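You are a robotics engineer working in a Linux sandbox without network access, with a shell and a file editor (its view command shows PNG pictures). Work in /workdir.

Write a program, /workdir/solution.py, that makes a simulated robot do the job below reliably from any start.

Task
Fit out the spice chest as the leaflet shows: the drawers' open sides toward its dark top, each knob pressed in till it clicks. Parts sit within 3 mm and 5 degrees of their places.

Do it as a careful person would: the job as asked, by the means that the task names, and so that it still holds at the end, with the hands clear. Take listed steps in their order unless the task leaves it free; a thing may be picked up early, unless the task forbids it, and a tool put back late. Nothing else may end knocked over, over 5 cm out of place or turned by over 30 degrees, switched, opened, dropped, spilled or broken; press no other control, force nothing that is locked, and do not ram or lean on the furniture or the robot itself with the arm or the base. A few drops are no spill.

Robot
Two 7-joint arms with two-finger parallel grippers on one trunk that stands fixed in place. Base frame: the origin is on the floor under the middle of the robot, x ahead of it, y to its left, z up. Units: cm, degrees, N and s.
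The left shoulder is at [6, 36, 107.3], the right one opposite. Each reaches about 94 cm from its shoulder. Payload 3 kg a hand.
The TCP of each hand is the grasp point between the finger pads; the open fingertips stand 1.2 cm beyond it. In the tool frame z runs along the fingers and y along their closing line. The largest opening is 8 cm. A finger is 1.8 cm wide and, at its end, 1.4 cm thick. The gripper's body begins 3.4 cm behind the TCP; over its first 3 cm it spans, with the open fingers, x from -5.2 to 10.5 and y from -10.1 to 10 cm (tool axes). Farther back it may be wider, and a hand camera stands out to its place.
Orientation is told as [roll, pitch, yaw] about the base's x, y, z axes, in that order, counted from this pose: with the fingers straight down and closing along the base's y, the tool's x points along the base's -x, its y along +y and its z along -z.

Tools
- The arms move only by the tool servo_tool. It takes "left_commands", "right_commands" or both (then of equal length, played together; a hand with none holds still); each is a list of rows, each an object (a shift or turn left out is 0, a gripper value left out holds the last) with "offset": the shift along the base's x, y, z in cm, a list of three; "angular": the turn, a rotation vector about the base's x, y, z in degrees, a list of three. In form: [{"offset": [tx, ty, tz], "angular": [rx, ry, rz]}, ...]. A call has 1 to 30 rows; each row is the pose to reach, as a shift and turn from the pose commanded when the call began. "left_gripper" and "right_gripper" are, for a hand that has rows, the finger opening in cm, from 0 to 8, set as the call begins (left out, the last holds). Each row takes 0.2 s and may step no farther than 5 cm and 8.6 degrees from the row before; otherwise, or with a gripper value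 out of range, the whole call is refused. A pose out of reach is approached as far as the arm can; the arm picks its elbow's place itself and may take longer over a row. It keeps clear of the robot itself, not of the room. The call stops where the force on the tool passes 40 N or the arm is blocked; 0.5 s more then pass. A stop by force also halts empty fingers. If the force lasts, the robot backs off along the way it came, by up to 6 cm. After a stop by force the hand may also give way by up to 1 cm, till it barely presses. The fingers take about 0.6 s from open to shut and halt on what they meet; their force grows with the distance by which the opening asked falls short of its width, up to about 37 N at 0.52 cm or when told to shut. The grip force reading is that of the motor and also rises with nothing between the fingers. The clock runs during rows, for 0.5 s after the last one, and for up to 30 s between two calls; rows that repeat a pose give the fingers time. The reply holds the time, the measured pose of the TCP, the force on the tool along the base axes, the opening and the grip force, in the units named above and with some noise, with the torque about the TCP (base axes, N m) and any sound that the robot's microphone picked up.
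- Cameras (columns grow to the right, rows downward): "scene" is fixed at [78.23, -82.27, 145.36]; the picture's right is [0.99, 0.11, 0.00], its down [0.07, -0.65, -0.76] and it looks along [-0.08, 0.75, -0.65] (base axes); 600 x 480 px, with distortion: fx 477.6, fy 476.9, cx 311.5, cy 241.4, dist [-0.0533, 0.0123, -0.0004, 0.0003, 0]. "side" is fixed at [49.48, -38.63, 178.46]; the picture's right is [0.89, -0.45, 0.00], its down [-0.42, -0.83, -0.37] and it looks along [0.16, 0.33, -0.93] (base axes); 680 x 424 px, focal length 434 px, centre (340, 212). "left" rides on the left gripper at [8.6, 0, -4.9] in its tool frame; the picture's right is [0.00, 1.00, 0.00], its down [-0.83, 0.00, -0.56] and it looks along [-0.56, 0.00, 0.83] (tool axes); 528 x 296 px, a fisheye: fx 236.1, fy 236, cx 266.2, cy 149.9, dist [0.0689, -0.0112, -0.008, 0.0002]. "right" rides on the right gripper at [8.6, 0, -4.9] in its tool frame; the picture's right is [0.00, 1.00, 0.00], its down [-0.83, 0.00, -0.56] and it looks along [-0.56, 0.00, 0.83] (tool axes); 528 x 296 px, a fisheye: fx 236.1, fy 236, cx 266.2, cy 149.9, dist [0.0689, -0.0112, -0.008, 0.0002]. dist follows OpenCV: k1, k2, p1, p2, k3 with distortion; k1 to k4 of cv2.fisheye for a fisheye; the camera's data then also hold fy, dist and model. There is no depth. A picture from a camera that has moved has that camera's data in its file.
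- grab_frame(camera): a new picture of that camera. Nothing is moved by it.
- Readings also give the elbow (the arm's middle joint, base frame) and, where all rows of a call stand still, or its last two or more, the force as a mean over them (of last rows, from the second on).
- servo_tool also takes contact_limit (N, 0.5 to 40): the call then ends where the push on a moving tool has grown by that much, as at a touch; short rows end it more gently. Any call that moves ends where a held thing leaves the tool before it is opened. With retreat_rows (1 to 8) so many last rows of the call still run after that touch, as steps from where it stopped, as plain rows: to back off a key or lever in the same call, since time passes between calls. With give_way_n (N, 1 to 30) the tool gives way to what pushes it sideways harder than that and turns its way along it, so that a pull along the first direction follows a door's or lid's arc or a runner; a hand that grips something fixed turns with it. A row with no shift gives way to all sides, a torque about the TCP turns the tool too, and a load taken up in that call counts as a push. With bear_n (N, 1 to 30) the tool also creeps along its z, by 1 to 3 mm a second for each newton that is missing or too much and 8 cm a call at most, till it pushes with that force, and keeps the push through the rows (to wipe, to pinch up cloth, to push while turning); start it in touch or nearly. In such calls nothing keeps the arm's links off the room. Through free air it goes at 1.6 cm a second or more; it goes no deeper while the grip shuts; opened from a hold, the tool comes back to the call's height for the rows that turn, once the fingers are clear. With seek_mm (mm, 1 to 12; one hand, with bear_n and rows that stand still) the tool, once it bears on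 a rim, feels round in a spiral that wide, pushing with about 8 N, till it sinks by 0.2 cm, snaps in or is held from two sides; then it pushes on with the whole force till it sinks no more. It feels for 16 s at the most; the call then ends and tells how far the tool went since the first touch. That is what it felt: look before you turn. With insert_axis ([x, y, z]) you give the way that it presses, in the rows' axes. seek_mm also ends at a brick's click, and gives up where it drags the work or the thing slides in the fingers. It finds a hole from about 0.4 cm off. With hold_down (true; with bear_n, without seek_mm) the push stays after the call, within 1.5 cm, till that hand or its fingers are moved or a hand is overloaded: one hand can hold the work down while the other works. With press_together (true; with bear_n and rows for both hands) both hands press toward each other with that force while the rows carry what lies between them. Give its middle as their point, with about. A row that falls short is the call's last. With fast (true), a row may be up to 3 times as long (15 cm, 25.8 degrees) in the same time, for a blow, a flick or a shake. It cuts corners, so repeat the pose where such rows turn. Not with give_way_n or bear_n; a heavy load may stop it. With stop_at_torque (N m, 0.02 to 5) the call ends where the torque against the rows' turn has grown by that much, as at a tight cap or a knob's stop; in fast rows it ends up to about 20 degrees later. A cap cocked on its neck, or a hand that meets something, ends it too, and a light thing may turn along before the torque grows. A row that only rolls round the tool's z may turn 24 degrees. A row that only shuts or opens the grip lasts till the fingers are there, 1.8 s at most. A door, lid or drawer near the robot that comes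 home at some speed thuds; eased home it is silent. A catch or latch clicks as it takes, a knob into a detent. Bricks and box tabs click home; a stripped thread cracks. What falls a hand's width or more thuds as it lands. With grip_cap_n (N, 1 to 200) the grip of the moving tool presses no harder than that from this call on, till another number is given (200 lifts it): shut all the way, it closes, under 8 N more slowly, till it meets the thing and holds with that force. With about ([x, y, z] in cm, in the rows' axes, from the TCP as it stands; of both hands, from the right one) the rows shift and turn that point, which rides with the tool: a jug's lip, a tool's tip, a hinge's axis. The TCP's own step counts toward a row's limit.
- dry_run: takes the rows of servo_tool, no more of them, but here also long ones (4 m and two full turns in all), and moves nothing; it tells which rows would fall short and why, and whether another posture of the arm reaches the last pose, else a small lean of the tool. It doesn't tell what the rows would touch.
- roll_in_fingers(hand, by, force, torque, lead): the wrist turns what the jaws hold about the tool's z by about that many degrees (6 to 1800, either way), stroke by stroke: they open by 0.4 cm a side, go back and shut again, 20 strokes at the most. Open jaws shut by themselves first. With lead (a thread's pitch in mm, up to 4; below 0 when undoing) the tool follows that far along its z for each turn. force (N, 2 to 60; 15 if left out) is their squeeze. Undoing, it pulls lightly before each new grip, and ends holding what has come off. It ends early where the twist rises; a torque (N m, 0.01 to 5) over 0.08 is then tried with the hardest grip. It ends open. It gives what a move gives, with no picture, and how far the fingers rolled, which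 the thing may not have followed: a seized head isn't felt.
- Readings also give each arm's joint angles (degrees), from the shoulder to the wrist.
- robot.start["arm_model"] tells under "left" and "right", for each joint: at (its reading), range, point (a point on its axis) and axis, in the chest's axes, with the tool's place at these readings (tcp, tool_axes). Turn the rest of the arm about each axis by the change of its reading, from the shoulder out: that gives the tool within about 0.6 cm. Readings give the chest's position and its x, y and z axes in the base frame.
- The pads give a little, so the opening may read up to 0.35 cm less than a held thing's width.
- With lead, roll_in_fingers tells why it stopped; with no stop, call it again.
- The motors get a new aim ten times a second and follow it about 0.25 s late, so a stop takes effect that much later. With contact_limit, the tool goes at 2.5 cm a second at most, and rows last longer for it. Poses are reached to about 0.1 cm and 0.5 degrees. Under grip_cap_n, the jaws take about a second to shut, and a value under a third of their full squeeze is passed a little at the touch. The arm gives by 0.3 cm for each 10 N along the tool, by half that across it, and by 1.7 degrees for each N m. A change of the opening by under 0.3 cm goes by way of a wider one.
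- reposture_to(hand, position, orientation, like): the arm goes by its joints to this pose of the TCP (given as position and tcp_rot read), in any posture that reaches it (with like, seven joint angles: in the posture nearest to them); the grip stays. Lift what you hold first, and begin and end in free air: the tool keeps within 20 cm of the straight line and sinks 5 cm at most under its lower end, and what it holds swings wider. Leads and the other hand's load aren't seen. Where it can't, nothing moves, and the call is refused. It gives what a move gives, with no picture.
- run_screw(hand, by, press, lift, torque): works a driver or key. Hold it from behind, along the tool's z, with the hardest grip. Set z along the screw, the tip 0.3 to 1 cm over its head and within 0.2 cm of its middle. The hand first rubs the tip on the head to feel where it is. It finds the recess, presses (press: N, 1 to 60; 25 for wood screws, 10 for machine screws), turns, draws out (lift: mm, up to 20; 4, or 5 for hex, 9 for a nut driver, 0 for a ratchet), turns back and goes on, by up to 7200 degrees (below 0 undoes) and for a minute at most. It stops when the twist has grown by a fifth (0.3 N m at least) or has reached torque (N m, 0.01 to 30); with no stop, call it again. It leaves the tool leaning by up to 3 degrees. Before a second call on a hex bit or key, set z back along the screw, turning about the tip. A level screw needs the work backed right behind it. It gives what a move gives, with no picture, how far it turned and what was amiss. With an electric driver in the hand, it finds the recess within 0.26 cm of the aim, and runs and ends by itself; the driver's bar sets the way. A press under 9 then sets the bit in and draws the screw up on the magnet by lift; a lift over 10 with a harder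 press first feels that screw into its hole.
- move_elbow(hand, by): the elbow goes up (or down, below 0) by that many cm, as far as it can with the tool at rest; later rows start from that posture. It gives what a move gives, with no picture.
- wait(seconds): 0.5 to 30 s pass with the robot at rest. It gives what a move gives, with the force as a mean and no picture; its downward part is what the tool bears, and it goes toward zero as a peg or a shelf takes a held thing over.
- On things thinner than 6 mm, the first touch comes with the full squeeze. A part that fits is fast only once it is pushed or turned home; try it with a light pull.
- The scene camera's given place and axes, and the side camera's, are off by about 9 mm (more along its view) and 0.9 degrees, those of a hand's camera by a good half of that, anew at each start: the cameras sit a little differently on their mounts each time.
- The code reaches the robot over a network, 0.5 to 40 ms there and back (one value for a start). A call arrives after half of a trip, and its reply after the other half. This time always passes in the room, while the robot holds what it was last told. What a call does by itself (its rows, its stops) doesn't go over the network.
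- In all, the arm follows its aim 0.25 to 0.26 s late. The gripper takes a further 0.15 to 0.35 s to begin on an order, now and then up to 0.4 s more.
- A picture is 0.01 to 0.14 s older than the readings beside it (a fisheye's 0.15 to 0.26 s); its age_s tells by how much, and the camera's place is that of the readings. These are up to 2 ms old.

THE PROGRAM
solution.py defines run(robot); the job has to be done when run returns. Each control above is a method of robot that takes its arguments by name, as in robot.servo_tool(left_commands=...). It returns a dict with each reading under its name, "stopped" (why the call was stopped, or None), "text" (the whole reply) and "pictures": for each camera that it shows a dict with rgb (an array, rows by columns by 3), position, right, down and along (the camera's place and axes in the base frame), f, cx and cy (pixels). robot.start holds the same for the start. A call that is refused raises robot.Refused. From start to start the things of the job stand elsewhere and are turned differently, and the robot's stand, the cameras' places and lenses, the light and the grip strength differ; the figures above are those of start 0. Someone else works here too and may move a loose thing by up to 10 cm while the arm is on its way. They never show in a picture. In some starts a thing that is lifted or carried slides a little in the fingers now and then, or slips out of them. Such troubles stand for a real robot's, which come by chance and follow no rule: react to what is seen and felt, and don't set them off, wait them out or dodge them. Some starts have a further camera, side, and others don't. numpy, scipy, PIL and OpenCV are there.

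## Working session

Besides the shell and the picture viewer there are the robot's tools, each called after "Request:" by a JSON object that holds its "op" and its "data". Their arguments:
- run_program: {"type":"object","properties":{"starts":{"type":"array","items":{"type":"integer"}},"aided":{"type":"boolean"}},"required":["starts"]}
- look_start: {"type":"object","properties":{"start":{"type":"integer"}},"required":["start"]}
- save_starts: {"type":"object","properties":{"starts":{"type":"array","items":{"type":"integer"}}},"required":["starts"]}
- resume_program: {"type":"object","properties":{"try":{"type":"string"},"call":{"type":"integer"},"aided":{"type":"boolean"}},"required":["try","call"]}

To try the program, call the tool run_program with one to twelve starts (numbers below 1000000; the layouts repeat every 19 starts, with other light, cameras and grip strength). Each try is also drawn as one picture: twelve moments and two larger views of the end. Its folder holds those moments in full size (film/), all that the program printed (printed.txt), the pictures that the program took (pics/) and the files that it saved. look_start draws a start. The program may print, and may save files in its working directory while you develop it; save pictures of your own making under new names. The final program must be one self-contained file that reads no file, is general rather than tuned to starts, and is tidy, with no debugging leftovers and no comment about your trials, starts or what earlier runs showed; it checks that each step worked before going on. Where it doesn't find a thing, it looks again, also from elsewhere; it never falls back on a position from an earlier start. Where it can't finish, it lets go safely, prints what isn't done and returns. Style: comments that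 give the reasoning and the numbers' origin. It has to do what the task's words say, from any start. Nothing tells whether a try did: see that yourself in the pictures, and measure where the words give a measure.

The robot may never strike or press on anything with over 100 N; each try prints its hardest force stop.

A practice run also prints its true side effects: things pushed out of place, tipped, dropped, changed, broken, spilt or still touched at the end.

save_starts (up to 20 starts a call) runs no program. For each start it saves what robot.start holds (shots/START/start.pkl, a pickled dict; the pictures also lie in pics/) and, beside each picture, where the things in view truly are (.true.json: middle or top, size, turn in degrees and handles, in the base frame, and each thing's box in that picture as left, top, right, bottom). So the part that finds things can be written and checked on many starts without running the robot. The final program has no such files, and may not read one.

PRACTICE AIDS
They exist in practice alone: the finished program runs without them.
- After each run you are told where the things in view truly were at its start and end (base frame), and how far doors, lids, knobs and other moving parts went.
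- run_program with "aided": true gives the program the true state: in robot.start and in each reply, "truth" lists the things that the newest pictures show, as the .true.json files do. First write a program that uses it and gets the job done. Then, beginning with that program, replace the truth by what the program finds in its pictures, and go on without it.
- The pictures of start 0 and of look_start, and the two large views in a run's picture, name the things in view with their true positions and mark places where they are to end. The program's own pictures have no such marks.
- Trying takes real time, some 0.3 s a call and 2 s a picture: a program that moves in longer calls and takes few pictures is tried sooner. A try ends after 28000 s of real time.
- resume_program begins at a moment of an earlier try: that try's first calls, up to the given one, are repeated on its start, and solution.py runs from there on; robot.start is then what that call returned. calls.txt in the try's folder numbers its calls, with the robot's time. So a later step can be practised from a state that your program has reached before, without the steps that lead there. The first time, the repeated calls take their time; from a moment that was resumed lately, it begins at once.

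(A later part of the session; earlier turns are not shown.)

```bash
cd /workdir && cat src/50_arm.py src/60_grips.py
```

```text
# ---------------------------------------------------------------------------------------------
# Arms
# ---------------------------------------------------------------------------------------------
DOWNWARD = pose(turn=(0, 180, 0))  # the tool at roll, pitch and yaw 0
ROW_SHIFT, ROW_TURN = 4.6, 8.0  # a little under what servo_tool allows for one row
GIVE = 0.03  # of the arm along the tool, in cm for each N


class Mishap(Exception):
    """A step did not go as planned.  The things round `place` have to be looked at again."""

    def __init__(self, message, place=None):
        super().__init__(message)
        self.place = place


def tool_pose(position, yaw, lean=(0, 0)):
    """Fingers down, turned by `yaw`, then leant by a rotation vector about the base's x and y."""
    return pose(position, (*lean, 0)) @ pose(turn=(0, 0, yaw)) @ DOWNWARD


def tool_angles(side, tool):
    """The lean and yaw of tool_pose(), with the yaw unwound to the turn that this arm would make."""
    up = -tool[:3, 2]
    lean = unit(np.array([-up[1], up[0]])) * np.degrees(np.arccos(np.clip(up[2], -1, 1)))
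    yaw = yaw_of(pose(turn=(*-lean, 0)) @ tool @ DOWNWARD)
    outward = tool[:3, 3] - SHOULDER[side]
    middle = np.degrees(np.arctan2(outward[1], outward[0])) + ROLL_MIDDLE[side] + posture(side, tool)[1]
    return np.r_[lean, middle + wrapped(yaw - middle)]


def backed_off(tool, distance):
    """The tool drawn off a thing between its fingers, as steeply upward as they allow."""
    return shifted(tool, distance * unit(UP - tool[2, 1] * tool[:3, 1]))


def between(first, second, share):
    step = pose(turn=share * turn_between(first, second))
    result = step @ first
    result[:3, 3] = first[:3, 3] + share * (second[:3, 3] - first[:3, 3])
    return result


def nearest_on(path, frame):
    """The pose along a path of poses that comes nearest to this one's place."""
    points = np.array(path)[:, :3, 3]
    legs = np.diff(points, axis=0)
    shares = np.clip(((frame[:3, 3] - points[:-1]) * legs).sum(axis=1) / ((legs ** 2).sum(axis=1) + 1e-9), 0, 1)
    k = np.linalg.norm(points[:-1] + shares[:, None] * legs - frame[:3, 3], axis=1).argmin()
    return between(path[k], path[k + 1], shares[k])


class Hand:
    """One arm: its last readings, the pose that it was last told, and what it holds."""

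    def __init__(self, robot, side):
        self.robot, self.side, self.camera, self.other = robot, side, Camera(), None
        self.held, self.hold, self.width = None, None, 0.0  # a thing, its pose in the tool frame, its width there
        self.failures = []  # tool poses at which something went wrong
        self.clicked = False  # since this was last cleared
        self.read(robot.start)
        self.aim = self.tool.copy()

    def read(self, reply):
        self.reply = reply
        self.tool = np.eye(4)
        self.tool[:3, :3] = Rotation.from_euler('xyz', reply[self.side + '_tcp_rot'], degrees=True).as_matrix()
        self.tool[:3, 3] = reply[self.side + '_position']
        self.tool = self.tool @ DOWNWARD
        self.swivel = swivel_of(self.side, self.tool, reply[self.side + '_elbow'])
        self.force = np.array(reply[self.side + '_force'], float)
        self.opening = reply[self.side + '_opening']
        self.clicked |= 'snap' in reply['text']
        if self.held:
            thing, before = self.held, self.held.middle
            thing.pose = self.tool @ self.hold
            if self.opening < self.width - 0.35 or 'left the tool' in reply['text']:
                self.held, self.aim, thing.lost = None, self.tool.copy(), True
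                way = before - thing.middle  # the hand has gone on by some 10 cm before a loss is noticed
                thing.pose = shifted(thing.pose, min(10, np.linalg.norm(way)) * unit(way))
                thing.pose[2, 3] += TABLE - thing.corners[:, 2].min()
                raise Mishap(f'the {thing.kind} slipped out of the fingers', thing.middle)

    def play(self, poses, opening=None, **options):
        """Send poses as rows.  Returns why the arm stopped early, or None."""
        for start in range(0, len(poses), 30):
            part = poses[start:start + 30]
            rows = {self.side + '_commands': [
                {'offset': (row[:3, 3] - self.aim[:3, 3]).tolist(), 'angular': turn_between(self.aim, row).tolist()}
                for row in part]}
            if opening is not None:
                rows[self.side + '_gripper'] = float(opening)
            try:
                self.read(self.robot.servo_tool(**rows, **options))
            except self.robot.Refused as refusal:
                raise Mishap(f'a move was refused: {refusal}') from None
            stopped, text = self.reply['stopped'], self.reply['text']
            if "on the row's line" in text:
                self.aim = nearest_on([self.aim] + part, self.tool)
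            elif stopped or 'bear_n' in options or 'out of reach' in text:  # the robot now counts from where it is
                self.aim = self.tool.copy()
            else:
                self.aim = part[-1].copy()
                continue
            return stopped if stopped or start + 30 >= len(poses) else self.move(poses[-1], **options)
        return None

    def route(self, stops, pace, here):
        """Rows from a pose through the stops, easing in and out of each leg."""
        rows = []
        for stop in stops:
            first, last = (np.r_[frame[:3, 3], tool_angles(self.side, frame)] for frame in (here, stop))
            change = last - first
            turn = np.linalg.norm(change[3:5]) + abs(change[5])
            count = int(np.ceil(max(np.linalg.norm(change[:3]) / ROW_SHIFT, turn / ROW_TURN, 1e-3) / pace))
            shares = [1] if count == 1 else (np.arange(count + 1) + 0.5).clip(0, count) / count
            for share in shares:
                state = first + share * change
                rows.append(tool_pose(state[:3], state[5], state[3:5]))
            here = stop
        return rows

    def move(self, *stops, pace=1.0, **options):
        return self.play(self.route(stops, pace, self.aim), **options)

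    def pause(self):
        """Let the arm come to rest.  Rows count from the pose last commanded, which is not reported,
        so `aim` is drawn toward the readings: only in part where sticking joints explain the miss."""
        self.read(self.robot.wait(seconds=0.5))
        shift, turn = self.tool[:3, 3] - self.aim[:3, 3], turn_between(self.aim, self.tool)
        self.aim = between(self.aim, self.tool, 0.3 if np.linalg.norm(shift) < 0.3 and np.linalg.norm(turn) < 1 else 1)

    def settle(self, target):
        """Go to a pose as exactly as the joints allow."""
        self.move(target, pace=0.4)
        for _ in range(2):
            self.pause()
            if np.linalg.norm(target[:2, 3] - self.tool[:2, 3]) < 0.12:
                break
            self.move(target)

    def creep(self, depth, force):
        """Straight down until a touch.  A stop acts 0.25 s late, so the rows are only 1 mm long."""
        steps = np.linspace(0, depth, min(30, int(np.ceil(depth / 0.1))) + 1)[1:]
        return self.play([shifted(self.aim, -step * UP) for step in steps], contact_limit=force)

    def set_opening(self, opening):
        return self.play([self.aim], opening=opening)

    def look(self):
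        """A picture, once the arm has come to rest: it is up to 0.26 s older than its readings."""
        self.pause()
        picture = self.robot.grab_frame(camera=self.side)['pictures'][self.side]
        return View(picture, self.camera, (self.tool, self.opening), (self.other.tool, self.other.opening))

    def reluctance(self, tools):
        """An added cost for tool poses like those that have failed, so that another way is tried."""
        cost = 0.0
        for failure in self.failures:
            near = np.linalg.norm(tools[..., :3, 3] - failure[:3, 3], axis=-1) < 2
            cost = cost + 1.5 * near * ((tools[..., :3, :3] * failure[:3, :3]).sum(axis=(-1, -2)) > 2.9)
        return cost

    def solids(self, tools=None, opening=None):
        """The arm and what it holds, where it is or at other poses."""
        tools = self.tool[None] if tools is None else np.array(tools)
        parts = [arm_solids(self.side, tools, max(self.opening, opening or 0), self.swivel)]
        if self.held:
            parts.append(solids(self.held.bounds, tools @ self.hold))
        return np.concatenate(parts, axis=1)


# ---------------------------------------------------------------------------------------------
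# Choosing grips and viewpoints
# ---------------------------------------------------------------------------------------------
TILTS = np.radians(np.arange(-60, 61, 7.5))
PAD = np.array([[x, 0, z] for x in (-0.6, 0, 0.6) for z in (-0.4, 0, 0.4, 0.8)])  # points well within a finger pad
PAD_CORNERS = np.array([[x, 0, 1.0] for x in (-0.7, 0.7)])  # all that a leaning finger gets onto a flat board


def frame_of(origin, closing, ahead):
    result = np.eye(4)
    result[:3, :3], result[:3, 3] = np.array([np.cross(closing, ahead), closing, ahead]).T, origin
    return result


def fan(origin, closing, inward, tilts=TILTS):
    """Tool poses at one point, tilted about the closing line, and both ways round."""
    return [frame_of(origin, way * closing, np.cos(tilt) * inward + np.sin(tilt) * np.cross(closing, inward))
            for tilt in tilts for way in (-1, 1)]


def board_grips(thing):
    """Across any side that fits between the fingers, from any of the four faces in between."""
    axes, tools, widths, costs = np.eye(3), [], [], []
    for closing, outer, along in itertools.permutations(range(3)):
        if thing.half[closing] > 3.65:
            continue
        furthest = max(0.0, thing.half[along] - 0.9)
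        for side, shift, depth in itertools.product((-1, 1), np.unique(np.linspace(-furthest, furthest, 7)),
                                                    (-1.0, -0.8, -0.55, -0.2, 0.2, 0.6, 1.0)):
            origin = thing.centre + side * (thing.half[outer] - depth) * axes[outer] + shift * axes[along]
            poses = fan(origin, axes[closing], -side * axes[outer])
            tools += poses
            widths += [2 * thing.half[closing]] * len(poses)
            # Best is the middle, across the thickness, with the pads just all on the wood.
            costs += [0.2 * abs(shift) + 0.8 * abs(depth - 0.6) + 1.5 * (closing != 1)] * len(poses)
    tools, widths, costs = np.array(tools), np.array(widths), np.array(costs)

    def touching(spots):
        """How many of these spots lie on wood, on the finger that has fewer."""
        pads = spots + np.multiply.outer(np.outer((-1, 1), widths / 2 - 0.25), axes[1])[..., None, :]
        pads = pads @ tools[:, :3, :3].transpose(0, 2, 1) + tools[:, None, :3, 3]
        on_wood = depth_in(thing.shape.boxes, pads.reshape(-1, 3)).max(axis=1) > 0
        return on_wood.reshape(pads.shape[:3]).sum(axis=2).min(axis=0)

    area = touching(PAD)
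    keep = (area >= 3) | (touching(PAD_CORNERS) > 0) & (widths > 1) & (thing.kind in BOARDS)
    keep &= gaps(solids(HAND[~FINGERS], tools), solids_of([thing]), 0.6) > 0.4
    return tools[keep], widths[keep], (costs + 0.06 * (len(PAD) - area) + 1.0 * (area < 3))[keep]


def knob_grips(thing):
    """Across the head, which may lie a little beyond the middle of the pads."""
    tools, costs = [], []
    for angle in np.radians(np.arange(0, 180, 15)):
        for tool in fan((0, 0, HEAD), np.array([np.cos(angle), np.sin(angle), 0]), -UP, np.radians(np.arange(-165, 166, 7.5))):
            for aside, short in ((0, 0.15), (0, 0.45), (0, 0.75), (-0.35, 0.7), (0.35, 0.7)):
                tools.append(tool @ pose((aside, 0, -short)))
                costs.append(2 * short ** 2 + 2 * abs(aside))
    return np.array(tools), np.full(len(tools), 2 * HEAD_RADIUS), np.array(costs)


def case_grips(thing):
    """Across a wall, clear of its grooves and of the feet; or, as when it is full, across a foot or
    the strip of the top that stands proud of the walls."""
    ways = []
    for normal, inner, outer in (((1, 0, 0), 7.6, 8.8), ((-1, 0, 0), 7.6, 8.8), ((0, -1, 0), 7.7, 8.9), ((0, 1, 0), 7.7, 9.83)):
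        ways += [(np.multiply(normal, (inner + outer) / 2) + shift * np.cross(UP, normal) + (RIM - 0.8) * UP,
                  normal, outer - inner, 0.1 * abs(shift)) for shift in (-4.2, 0, 4.2)]
    ways += [((x, 9.365, RIM + FINGERTIP + 0.12), (0, 1, 0), 0.93, 2 + 0.1 * abs(x)) for x in (-7, -3.5, 0, 3.5, 7)]
    ways += [((x, -9.95, RIM - 0.8), (1, 0, 0), 3.56, 2) for x in (-7.02, 7.02)]
    grips = [(tool, width, cost) for origin, closing, width, cost in ways
             for tool in fan(origin, np.array(closing, float), -UP, TILTS[5:-5])]
    return tuple(map(np.array, zip(*grips)))


@functools.cache
def grips_of(kind):
    """The ways to hold a kind of thing: tool poses in its frame, its width there, and their costs."""
    return {'knob': knob_grips, 'case': case_grips}.get(kind, board_grips)(Thing(kind, np.eye(4)))


def opening_for(width):
    return np.minimum(8.0, width + 1.5)


# Where each hand waits, and the room that it then takes from the other one, which has to pass under it.
PARKED = {'left': tool_pose((56, 38, 103), 0), 'right': tool_pose((54, -50, 103), 0)}
TAKEN = {side: grown(arm_solids(other, np.array([shifted(PARKED[other], -drop * UP) for drop in (0, 8)]), 8.0), 2.0).reshape(-1, 5, 3)
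         for side, other in (('left', 'right'), ('right', 'left'))}


def crowding(side, tools, widths, obstacles):
    """What nearness to other things costs a hand that is about to shut, or has just opened."""
    arms = arm_solids(side, tools, opening_for(widths))
    gap = gaps(arms, obstacles, 0.8)
    return np.where((gap < 0) | (gaps(arms, np.concatenate([BENCH_TOP, TAKEN[side]]), 0.1) < 0), np.inf, 2 * (1 - gap / 0.8) ** 2)


# `pick` and `grip` are tool poses in the thing's frame: before and after the fingers shut.
Plan = collections.namedtuple('Plan', 'cost hand thing pick grip width goal')


class Holds:
    """The grips by which a hand can take a thing where it is, or the one in which it has it.  With
    `ends`, only those in which it could be brought to one of these poses, turned about the vertical."""

    def __init__(self, hand, thing, obstacles, ends=None):
        self.hand, self.thing, self.obstacles = hand, thing, obstacles
        if hand.held is thing:
            self.picks = self.grips = inverse(hand.hold)[None]
            self.widths, self.costs = np.array([hand.width]), np.zeros(1)
            return
        grips, widths, costs = grips_of(thing.kind)
        picks = grips
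        if 'drawer' in thing.kind and upright_stretch(hand.side, thing.middle) > STRETCH - 1:
            # Leaning adds reach.  A drawer may be taken askew, since it tips into line as the fingers shut.
            some = np.flatnonzero((widths < 5) & (costs < 1))
            for skew in (-10, -5, 5, 10):
                picks = np.concatenate([picks, grips[some] @ pose(turn=(skew, 0, 0))])
                grips, widths = np.concatenate([grips, grips[some]]), np.r_[widths, widths[some]]
                costs = np.r_[costs, costs[some] + 0.25 * abs(skew)]
        tools = thing.pose @ picks
        costs = costs + strain(hand.side, tools) + hand.reluctance(tools)
        if ends is not None:
            costs[(np.array(ends)[:, 2, :3] @ grips[:, :3, 2].T).min(axis=0) > -np.cos(np.radians(MOST_LEAN))] = np.inf
        open_ = np.isfinite(costs)
        costs[open_] += crowding(hand.side, tools[open_], widths[open_], obstacles)
        keep = np.isfinite(costs)
        self.picks, self.grips, self.widths, self.costs = picks[keep], grips[keep], widths[keep], costs[keep]

    def best(self, goals, extra=0.0, spare=0.0, most_lean=MOST_LEAN):
        """The cheapest grip that also brings the thing to one of the goals, or at least to `spare`
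        above it.  `extra` is each goal's own cost."""
        side = self.hand.side
        tools = shifted(np.array(goals)[:, None] @ self.grips, spare * UP)
        costs = self.costs + strain(side, tools, most_lean) + self.hand.reluctance(tools) + np.reshape(extra, (-1, 1))
        costs = np.where(stretch(side, shifted(tools, 6 * UP)) > STRETCH, np.inf, costs).ravel()  # it comes from above
        tools, order, best = tools.reshape(-1, 4, 4), np.argsort(costs), None
        for start in range(0, min(3000, np.isfinite(costs).sum()), 150):
            batch = order[start:start + 150]
            if best and costs[batch[0]] >= best.cost:
                break
            total = costs[batch] + crowding(side, tools[batch], self.widths[batch % len(self.grips)], self.obstacles)
            if total.min() < (best.cost if best else np.inf):
                goal, k = divmod(batch[total.argmin()], len(self.grips))
                best = Plan(total.min(), self.hand, self.thing, self.picks[k], self.grips[k], self.widths[k], goals[goal])
        return best


def cheapest(plans):
    return min(filter(None, plans), key=lambda plan: plan.cost, default=None)


def view_table():
    """Places for a hand camera round a target at the origin, and tool poses that aim it there."""
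    mount = frame_of((8.6, 0, -4.9), unit(np.array([-0.83, 0, -0.56])), unit(np.array([-0.56, 0, 0.83])))
    eyes, tools = [], []
    for azimuth, zenith, distance in itertools.product(range(0, 360, 20), (12, 30, 44, 56, 64), (21, 26, 31, 37)):
        sight = level_pose(0, 0, 0, azimuth) @ pose(turn=(0, zenith, 0)) @ pose((0, 0, distance)) @ DOWNWARD
        eyes.append(sight[:3, 3])
        tools.append([sight @ pose(turn=(0, 0, roll)) @ inverse(mount) for roll in range(0, 360, 30)])
    return np.array(eyes), np.array(tools)


EYES, VIEW_TOOLS = view_table()
CLUTTER = block(45, 130, -130, 80, TABLE, TABLE + 10)  # where anything may be, even unseen


def viewpoint(hand, target, merits, obstacles):
    """The cost and tool pose of this hand's best view of a target, given a merit for each of EYES."""
    tools = shifted(VIEW_TOOLS, target)
    way = np.linalg.norm(tools[..., :3, 3] - hand.tool[:3, 3], axis=-1)
    way += 0.1 * np.abs(posture(hand.side, tools)[1] - posture(hand.side, hand.tool)[1])
    across = ramp(-np.sign(SHOULDER[hand.side][1]) * tools[..., 1, 3], 20, 40)  # it would fence the other arm in
    costs = (0.08 * strain(hand.side, tools, 50) + hand.reluctance(tools) + 0.004 * way + 2 * across - merits[:, None]).ravel()
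    tools, order = tools.reshape(-1, 4, 4), np.argsort(costs)
    for start in range(0, np.isfinite(costs).sum(), 100):
        batch = order[start:start + 100]
        clear = batch[gaps(hand.solids(tools[batch], 8.0), np.concatenate([obstacles, CLUTTER, TAKEN[hand.side]])) > 2.0]
        if len(clear):
            return costs[clear[0]], tools[clear[0]]
    return np.inf, None
```

```bash
cd /workdir && cat src/70_station.py; cat dev/dbg.py dev/inj.py dev/lg.sh
```

```text
# ---------------------------------------------------------------------------------------------
# Getting about, and keeping track of the things on the bench
# ---------------------------------------------------------------------------------------------
# In the order in which they are looked for: what is found earlier explains edges for the later.
KIT = {'case': 1, 'wide drawer': 1, 'small drawer': 4, 'rack': 1, 'lower shelf': 1, 'upper shelf': 1, 'rest': 1,
       'divider': 2, 'knob': 5}
# The left hand's tour, which the right one mirrors: x, y, z, yaw, lean about x and y.  Together the
# pictures show all of the bench within reach from several sides.
TOUR = ((58, 33, 101, 0, 0, 0), (66, 36, 100, 85, 0, 0), (75, 26, 101, 0, 0, 15), (70, 36, 100, -95, 0, 0),
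        (80, 30, 101, -180, 0, -18), (80, 6, 102, -200, -8, -22), (70, 10, 99, -110, 0, 0), (62, 4, 98, -20, 0, 8))
QUARTERS = [np.array([x, y]) for x in (66, 84) for y in (-32, 0, 32)]  # middles of the bench's parts
CLEARANCE = 1.5  # on the way; the arm cuts corners by up to 1 cm
SURE = 4.0  # log odds; more than any one picture can give


def raised(side, tool, height):
    """The tool lifted to a height, and drawn toward the shoulder as far as its reach then demands."""
    tool = shifted(tool, max(0.0, height - tool[2, 3]) * UP)
    inward = unit((SHOULDER[side] - tool[:3, 3]) * [1, 1, 0])
    return shifted(tool, 1.1 * max(0.0, stretch(side, tool) - STRETCH - 0.1) * inward)


def toward(direction, distance=24):
    """Merits for viewpoint(): best is to look from this direction and distance."""
    return 3 * (unit(EYES) @ unit(np.asarray(direction, float)) - 1) - 0.01 * np.abs(np.linalg.norm(EYES, axis=1) - distance)


class Station:
    """Both arms and all things of the job."""

    def __init__(self, robot):
        self.hands = [Hand(robot, 'left'), Hand(robot, 'right')]
        self.hands[0].other, self.hands[1].other = self.hands[::-1]
        self.things = [Thing(kind, np.eye(4)) for kind, number in KIT.items() for _ in range(number)]
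        for thing in self.things:
            thing.lost = True
        self.case, self.rest = self.all('case')[0], self.all('rest')[0]
        self.front, self.walls = None, LEAFLET  # the bench's front edge, and what stands round it
        self.tours = self.reviews = 0  # each new one looks from other places than the last

    def all(self, *kinds):
        return [thing for thing in self.things if thing.kind in kinds]

    @property
    def scene(self):
        return [thing for thing in self.things if not thing.lost]

    @property
    def standing(self):
        """What is neither in a hand nor fitted into the case."""
        return [thing for thing in self.things if not thing.host and all(hand.held is not thing for hand in self.hands)]

    def obstacles(self, *but, fitted=True):
        things = [thing for thing in self.standing if thing not in but] + [thing for thing in self.things if thing.host and fitted]
        return np.concatenate([solids_of(things), self.walls])

    def carry_along(self):
        """Keep the fitted parts with the case."""
        for thing in self.things:
            if thing.host:
                thing.pose = thing.host.pose @ thing.place

    def way(self, hand, target, opening):
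        """Stops on a free way to the target: straight, or up, across and down, as low as may be."""
        fixed, arm = np.concatenate([self.obstacles()[:-len(self.walls)], BENCH_TOP]), hand.other.solids()[0]

        def clear(start, end, least):
            body = hand.solids([start] + hand.route([end], 0.4, start), opening)
            apart = np.minimum(gaps(body, arm) - 1.8, gaps(body, self.walls) + 0.3)
            return gaps(body, fixed, CLEARANCE).min() >= least - 0.1 and apart.min() >= min(0, apart[0] - 0.1)

        at_start, at_end = gaps(hand.solids([hand.aim, target], opening), fixed, CLEARANCE)
        for height in (0, 82, 85, 88, 90, 92, 94, 97, 100, 104, 110):
            first, last = raised(hand.side, hand.aim, height), raised(hand.side, target, height)
            if clear(first, last, CLEARANCE) and clear(hand.aim, first, at_start) and clear(last, target, at_end):
                return [stop for stop, end in ((first, hand.aim), (last, target)) if height > end[2, 3]] + [target]
        return None

    def travel(self, hand, target, opening=None, ask=True):
        """Go by a free way.  With `ask`, the other hand gives way if it has to."""
        stops = self.way(hand, target, opening)
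        if not stops and ask and not hand.other.held:
            if not self.tries(self.park, hand.other, False):
                self.park(hand, False)
                self.park(hand.other, False)
            stops = self.way(hand, target, opening)
        stopped = hand.move(*stops, opening=opening) if stops else 'no way is free'
        if stopped or np.linalg.norm(hand.tool[:3, 3] - target[:3, 3]) > 1 or np.linalg.norm(turn_between(hand.tool, target)) > 3:
            hand.failures.append(target)
            raise Mishap(f'the {hand.side} hand did not arrive: {stopped or "out of reach"}')

    @staticmethod
    def tries(move, *arguments):
        """Make a move that the job can do without.  Tells whether it worked."""
        try:
            move(*arguments)
        except Mishap:
            return False
        return True

    def park(self, hand, ask=True):
        if np.linalg.norm(hand.tool[:3, 3] - PARKED[hand.side][:3, 3]) > 1:
            self.travel(hand, PARKED[hand.side], ask=ask)

    def clear_for(self, hand, tools):
        """Send the other hand away if it would be close to this one at these poses."""
        if gaps(hand.solids(tools), hand.other.solids()[0]).min() < 2.5:
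            self.park(hand.other, not hand.held)

    def look_at(self, target, merits):
        """A picture by whichever free hand gets the better view; as a list, empty if neither can."""
        options = [(*viewpoint(hand, target, merits, self.obstacles()), hand) for hand in self.hands if not hand.held]
        _, tool, hand = min(options, key=lambda option: option[0])
        if tool is None:
            return []
        if np.linalg.norm(hand.other.tool[:2, 3] - target[:2]) < 22:
            self.park(hand.other)
        return [hand.look()] if self.tries(self.travel, hand, tool, 8.0) else []

    def look_round(self, place, azimuths):
        target = np.r_[place[:2], TABLE + 4]
        return [view for azimuth in np.radians(azimuths)
                for view in self.look_at(target, toward([np.cos(azimuth), np.sin(azimuth), 1.6], 30))]

    def tour(self):
        views, offset = [], level_pose(0, 0, 0, 140 * self.tours)[:3, 0] * 2.5 * (self.tours > 0)
        self.tours += 1
        self.park(self.hands[1])
        for hand, sign in zip(self.hands, (1, -1)):
            for x, y, z, yaw, about_x, about_y in TOUR:
                tool = tool_pose(offset + (x, sign * y, z), sign * yaw, (sign * about_x, about_y))
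                if not hand.held and self.tries(self.travel, hand, tool, 8.0):
                    views.append(hand.look())
            self.park(hand)
        return views

    def survey(self):
        """Find everything, and correct the cameras' mounts on it."""
        views = self.tour()
        learn_bench(views)
        front, left = bench_edges(views)
        self.walls = np.concatenate([LEAFLET, block(45, 130, left - 0.5, 90, TABLE, 200)])
        frame = calibrate_on_case(views)
        if frame is None:
            raise Mishap('the case is not to be seen')
        self.front, self.case.pose, self.case.lost = front, frame, False
        for _ in range(2):  # the more is found, the better the mounts are known, and the more is found
            fit([sliding(thing) for thing in self.scene], views, self.scene, (3, 2, 1.2), True)
            self.take_stock(views, BENCH)
        fit([sliding(thing) for thing in self.scene], views, self.scene, (1.5, 1), True)
        self.tell_faces(views)
        for thing in self.things:
            if thing.lost:
                raise Mishap(f'the {thing.kind} is not to be seen', self.case.middle)

    def vacant(self, kind):
        fitted = [thing.middle for thing in self.all(kind) if thing.host]
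        return [place for place in STEPS[kind]
                if all(np.linalg.norm(Thing(kind, self.case.pose @ place).middle - middle) > 1 for middle in fitted)]

    def take_stock(self, views, region, places=()):
        """Look for all that is lost: as it was laid out in the region, and fallen round the places."""
        if self.case.lost:
            self.find_case(views, region)
        for kind in KIT:
            # The shelves differ only by one groove, which tell_faces() reads.
            lost = [thing for thing in self.all(*(BOARDS[:2] if 'shelf' in kind else [kind])) if thing.lost]
            if not lost or kind in ('case', 'lower shelf'):
                continue
            known, area = self.scene, region
            shelves = [thing for thing in known if 'shelf' in thing.kind and thing in self.standing]
            if kind in ('rest', 'divider') and shelves and region is BENCH:
                area = around(shelves[0].middle, 18)
            guesses = (knob_guesses(views, area, known, len(lost), False) if kind == 'knob'
                       else upright_guesses(kind, views, area, known, len(lost)))
            guesses += [[self.case.pose @ thing.place] for thing in lost if thing.place is not None]
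            options = rated(kind, guesses, views, known, sliding)
            for place in places if kind not in ('rest', 'rack') else ():
                if sum(merit > CERTAIN and not overlaps(thing, known) for merit, thing in options) < len(lost):
                    guesses = (knob_guesses(views, around(place, 24), known, len(lost), True) if kind == 'knob'
                               else fallen_guesses(kind, views, place, self.front, known, 6 + 4 * len(lost)))
                    # With twice the freedom a fit always gains a little.
                    options += [(merit - 0.05, thing) for merit, thing in rated(kind, guesses, views, known, tumbling)]
            for merit, found in sorted(options, key=lambda option: -option[0]):
                if lost and merit > BELIEVED[kind] - 0.08 * bool(places) and not overlaps(found, self.scene):
                    thing = min(lost, key=lambda thing: np.linalg.norm(thing.middle - found.middle))
                    thing.pose, thing.lost, thing.signs = found.pose, False, np.zeros(2)
                    lost.remove(thing)
                    thing.bed_down()
                    self.note_if_in(thing)

    def note_if_in(self, part):
        """A part that has slipped over its opening may well have dropped into it."""
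        if part.place is not None:
            seated = Thing(part.kind, self.case.pose @ part.place)
            offset, lined_up = part.middle - seated.middle, np.abs(part.pose[:3, :3].T @ seated.pose[:3, :3]).diagonal()
            if (np.linalg.norm(offset[:2]) < 0.6 and offset[2] < entry_of(part.kind) - 0.3
                    and (part.pose[2, 2] > 0.95 if part.kind == 'knob' else lined_up.min() > 0.99)):
                part.host, part.pose = self.case, seated.pose
            else:
                part.place = None

    def find_case(self, views, region):
        trials, before = [], self.case.pose
        for frame in itertools.chain(*case_guesses(views, region)):
            self.case.pose = frame
            trials.append((self.confirm(self.case, views_of(frame[:3, 3], views)), self.case.pose))
        merit, frame = max(trials, key=lambda trial: trial[0], default=(0, None))
        self.case.lost = merit < BELIEVED['case']
        self.case.pose = before if self.case.lost else frame
        self.carry_along()

    def tell_faces(self, views):
        """Settle which side of each drawer is open, and which face of which shelf has no groove."""
        things = [thing for thing in self.standing if not thing.lost and ('drawer' in thing.kind or 'shelf' in thing.kind)]
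        for thing in things:
            read_faces(thing, views, self.scene)
        lower, upper = self.all(*BOARDS[:2])
        for thing in things:
            for side, slant in ((-1, 0), (1, 0), (-1, 0.7), (1, 0.7), (-1, -0.7), (1, -0.7), (None, 0)):
                if thing is lower and upper in things and upper.signs.min() < lower.signs.min():
                    lower.pose, upper.pose, lower.signs, upper.signs = upper.pose, lower.pose, upper.signs, lower.signs
                if thing.signs[0] > thing.signs[1]:
                    thing.turn_round()
                plain = thing is not lower or upper not in things or lower.signs[0] < min(0, upper.signs.min()) - SURE
                if thing is upper or side is None or plain and thing.signs[1] - thing.signs[0] > SURE:
                    break
                for view in self.look_at(thing.middle, toward(thing.pose[:3, :3] @ [slant, side, 0] + 0.8 * UP)):
                    for seen in things:
                        read_faces(seen, [view], self.scene)

    def confirm(self, thing, views, span=1.2):
        """Correct a thing's place from close views, and tell how well they then bear it out."""
        start, trials = thing.pose, []
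        for search in (False, True):
            thing.pose = start
            if search:
                align(sliding(thing), views, self.scene, (span, span, 0, 0, 0, 6 * (thing.kind != 'knob')))
            self.carry_along()
            fit([sliding(thing, 0.5, 4)], views, self.scene, (2, 1.2, 1.0))
            self.carry_along()
            trials.append((rating(thing, views, self.scene) - 0.02 * search, thing.pose))
        merit, frame = max(trials, key=lambda trial: trial[0])
        thing.pose = frame if merit > 0.7 * BELIEVED[thing.kind] else start
        self.carry_along()
        return merit

    def expect(self, thing, views):
        """As confirm(), for a thing that has to be there before the hand may go on."""
        if self.confirm(thing, views) < 0.85 * BELIEVED[thing.kind]:
            thing.lost = True
            raise Mishap(f'the {thing.kind} is not where it was', thing.middle)

    def check_round(self, place, views):
        """Correct the things round a place, and note those that the views do not bear out."""
        for thing in self.standing:
            if not thing.lost and np.linalg.norm(thing.middle[:2] - place[:2]) < 24:
                merit = self.confirm(thing, views)
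                thing.lost = merit < 0.85 * BELIEVED[thing.kind] and support(thing, views, self.scene)[1] > 30

    def review(self, place):
        """Look at a place again and correct what is known there.  While a thing is missing, look from
        more sides, and at last over the whole bench."""
        azimuths = np.array([120, 240, 180, 50, 310]) + 12 * (self.reviews % 3 - 1)
        self.reviews += 1
        views = self.look_round(place, azimuths[:2])
        self.check_round(place, views)
        if any(thing.lost for thing in self.things):
            views += self.look_round(place, azimuths[2:])
            self.check_round(place, views)
            self.take_stock(views, around(place, 24), [place])
        if any(thing.lost for thing in self.things):
            views += self.tour()
            self.take_stock(views, BENCH, QUARTERS)
        self.tell_faces(views)
# ---- development helpers
import pickle, time, traceback, os, resource
np.set_printoptions(precision=2,suppress=True,linewidth=200,legacy='1.25')
LOG=open('log.txt','w')
def log(*a): print(*a,file=LOG,flush=True)
KIND={'spice chest case':'case','one-groove shelf':'lower shelf','two-groove shelf':'upper shelf','divider':'divider','small drawer':'small drawer','wide drawer':'wide drawer','drawer knob':'knob','knob rack':'rack','shelf rest':'rest'}
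class Spy:
    def __init__(s,r): s.r=r; s.start=r.start; s.Refused=r.Refused; s.last=r.start; s.n=0; s.np=0; s.f=open('log.pkl','wb'); s.truth=[]
    def __getattr__(s,name):
        def f(**k):
            out=getattr(s.r,name)(**k); s.n+=1
            if name=='grab_frame':
                p={a:b for a,b in out['pictures'][k['camera']].items() if a!='rgb'}; s.truth=out.get('truth',[])
                s.dump('pic',dict(n=s.n,i=s.np,side=k['camera'],read={a:b for a,b in s.last.items() if a not in('pictures','truth')},pic=p,truth=s.truth,state=state()))
                log(f'#{s.n} pic {s.np}',k['camera']); s.np+=1
            elif name=='dry_run': log(f'#{s.n} dry',out['text'][:300])
            else:
                s.last=out
                hs=[h for h in('left','right') if h+'_commands' in k or k.get('hand')==h]
                ex=[l[:150] for l in out['text'].split('\n') if not l.startswith(('hardest','stops so','left_','right_','chest','time','left joints','right joints'))]
                for h in hs:
                    log(f"#{s.n} {out['time']:.1f} {h[0]} n{len(k.get(h+'_commands',[]))}",{a[-7:]:(round(b,1) if isinstance(b,float) else b) for a,b in k.items() if 'commands' not in a} or '',np.array(out[h+'_position']),np.array(out[h+'_tcp_rot']),'F',np.array(out[h+'_force']),'o',out[h+'_opening'],*(['ELBOW',out['left_elbow']] if out['left_elbow'][1]>42 else []),ex or '')
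            return out
        return f
    def dump(s,*a): pickle.dump(a,s.f); s.f.flush()
JOB=SPY=None
def state():
    if JOB is None: return None
    return dict(things=[(t.kind,t.pose.copy(),t.lost,t.signs.copy(),t.place if t.host else None) for t in JOB.things],drawn=JOB.drawn.copy(),front=JOB.front,walls=JOB.walls,
      hands={h.side:dict(mount=h.camera.mount.copy(),bench=h.camera.bench,held=JOB.things.index(h.held) if h.held else None,hold=h.hold,width=h.width) for h in JOB.hands})
def six(T): return np.r_[T[:3,3],turn_between(np.eye(4),T)]
def brief(a):
    if isinstance(a,Thing): return f'{a.kind}@{a.middle.round(1)}'
    if isinstance(a,Hand): return a.side
    if isinstance(a,Plan): return f'{a.hand.side} {brief(a.thing)} cost {a.cost:.1f} w {a.width:.1f} at {(a.thing.pose@a.pick)[:3,3]} {tool_angles(a.hand.side,a.thing.pose@a.pick).round()}'
    if isinstance(a,np.ndarray): return str(a[:3,3]) if a.shape==(4,4) else str(a) if a.size<7 else ''
    if isinstance(a,(float,np.floating)): return f'{a:.2f}'
    if isinstance(a,(bool,np.bool_,int,str)): return str(a)
    return ''
def trace(cls,name,before=False):
    f=getattr(cls,name)
    def g(s,*a,**k):
        if before: log('>>',name,*map(brief,a))
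        p=a[0].pose if a and isinstance(a[0],Thing) else None
        h=a[0].hold if name=='gauge' else None; c=s.case.pose
        try: r=f(s,*a,**k)
        except Mishap as m:
            if not hasattr(m,'told'): m.told=1; log('!! MISHAP',name,m,m.place)
            raise
        x=''
        if p is not None: x=f'moved {(a[0].pose-p)[:2,3]} {wrapped(yaw_of(a[0].pose)-yaw_of(p)):.1f}'
        if h is not None:
            t=a[0].held; d=np.r_[to_world(a[0].hold,t.centre)-to_world(h,t.centre),turn_between(h,a[0].hold)]
            x=f'hold {d} case {(s.case.pose-c)[:2,3]} {wrapped(yaw_of(s.case.pose)-yaw_of(c)):.1f} in case {six(inverse(s.case.pose)@t.pose)[:3]}'
        if not before or r is not None: log('<<',name,*([] if before else map(brief,a)),'=',brief(r),x)
        return r
    setattr(cls,name,g)
for n in ('grasp','insert','put_down','review','slide','uncover','drag','advance','inspect'): trace(Job,n,True)
for n in ('confirm','gauge','press','watch','enter','lower'): trace(Job,n)
def stock(tag):
    log('STOCK',tag,*[f"{''.join(w[0] for w in t.kind.split())}{'?' if t.lost else ''}({t.middle[0]:.1f},{t.middle[1]:.1f},{yaw_of(t.pose):.0f}{'' if tilt_of(t.pose)<1 else ',t%d'%tilt_of(t.pose)}){t.signs.round() if t.signs.any() else ''}" for t in JOB.standing])
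_tf=Job.tell_faces
def tf(s,v): _tf(s,v); stock('')
Job.tell_faces=tf
def run(robot):
    global JOB,SPY
    SPY=Spy(robot); JOB=Job(SPY)
    try: prepare(JOB); JOB.work()
    except Exception: log(traceback.format_exc()); print('CRASH',traceback.format_exc()[-300:])
    try: JOB.finish()
    except Exception: log(traceback.format_exc()); print('CRASH',traceback.format_exc()[-300:])
    log('END',[t.kind for t in JOB.all(*STEPS) if not t.host],'cpu',round(time.process_time()),'MB',resource.getrusage(0).ru_maxrss//1024)
START=int(os.getcwd().split('start')[-1])
def prepare(j): pass
def restore(j,run,pic):
    f=open(f'/workdir/runs/{run}/log.pkl','rb')
    while True:
        k,p=pickle.load(f)
        if k=='pic' and p['i']==pic: break
    st=p['state']; j.front,j.walls,j.drawn=st['front'],st['walls'],st['drawn']
    for t,(k,T,lost,signs,place) in zip(j.things,st['things']):
        t.pose,t.lost,t.signs,t.place=T,lost,signs,place; t.host=j.case if place is not None else None; t.home=place is not None
    for h in j.hands:
        d=st['hands'][h.side]; h.camera.mount[:]=d['mount']; h.camera.bench=d['bench']; h.hold,h.width=d['hold'],d['width']; h.held=None if d['held'] is None else j.things[d['held']]
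RNG=np.random.default_rng(START)
DROPS={'lower shelf':[1],'upper shelf':[1],'divider':[1,1],'small drawer':[0,1,0,1],'wide drawer':[1],'knob':[1,0,1,0,1]}
SEEN=set(); _ins=Job.insert; _play=Hand.play; Hand.armed=False
def ins(s,h,place):
    t=h.held; n=sum(x.home for x in s.all(t.kind))
    if (t.kind,n) not in SEEN: SEEN.add((t.kind,n)); h.armed=DROPS[t.kind][n]
    return _ins(s,h,place)
def play(s,poses,opening=None,**o):
    if s.armed and s.held and not o:
        s.armed=False; k=min(int(RNG.integers(0,6)),max(0,len(poses)-4)); t=s.held; log('INJECT',t.kind,k,len(poses))
        if k: _play(s,poses[:k])
        s.held=None; _play(s,poses[k:k+5],opening=min(8,s.width+1)); s.held=t; s.width=99
        s.read(s.reply)
    return _play(s,poses,opening,**o)
Job.insert=ins; Hand.play=play
#!/bin/bash
# lg.sh run pattern before after
grep -v " pic " /workdir/runs/$1/log.txt | sed "s/'hardest press[^']*',* *//; s/'stops so far[^']*',* *//; s/the force on the tool changed.*/touch/; s/ \[\]$//; s/  */ /g; s/\[ /[/g; s/ \]/]/g" | grep -B$3 -A$4 -m${5:-1} -E -- "$2" | cut -c1-${W:-190}
```

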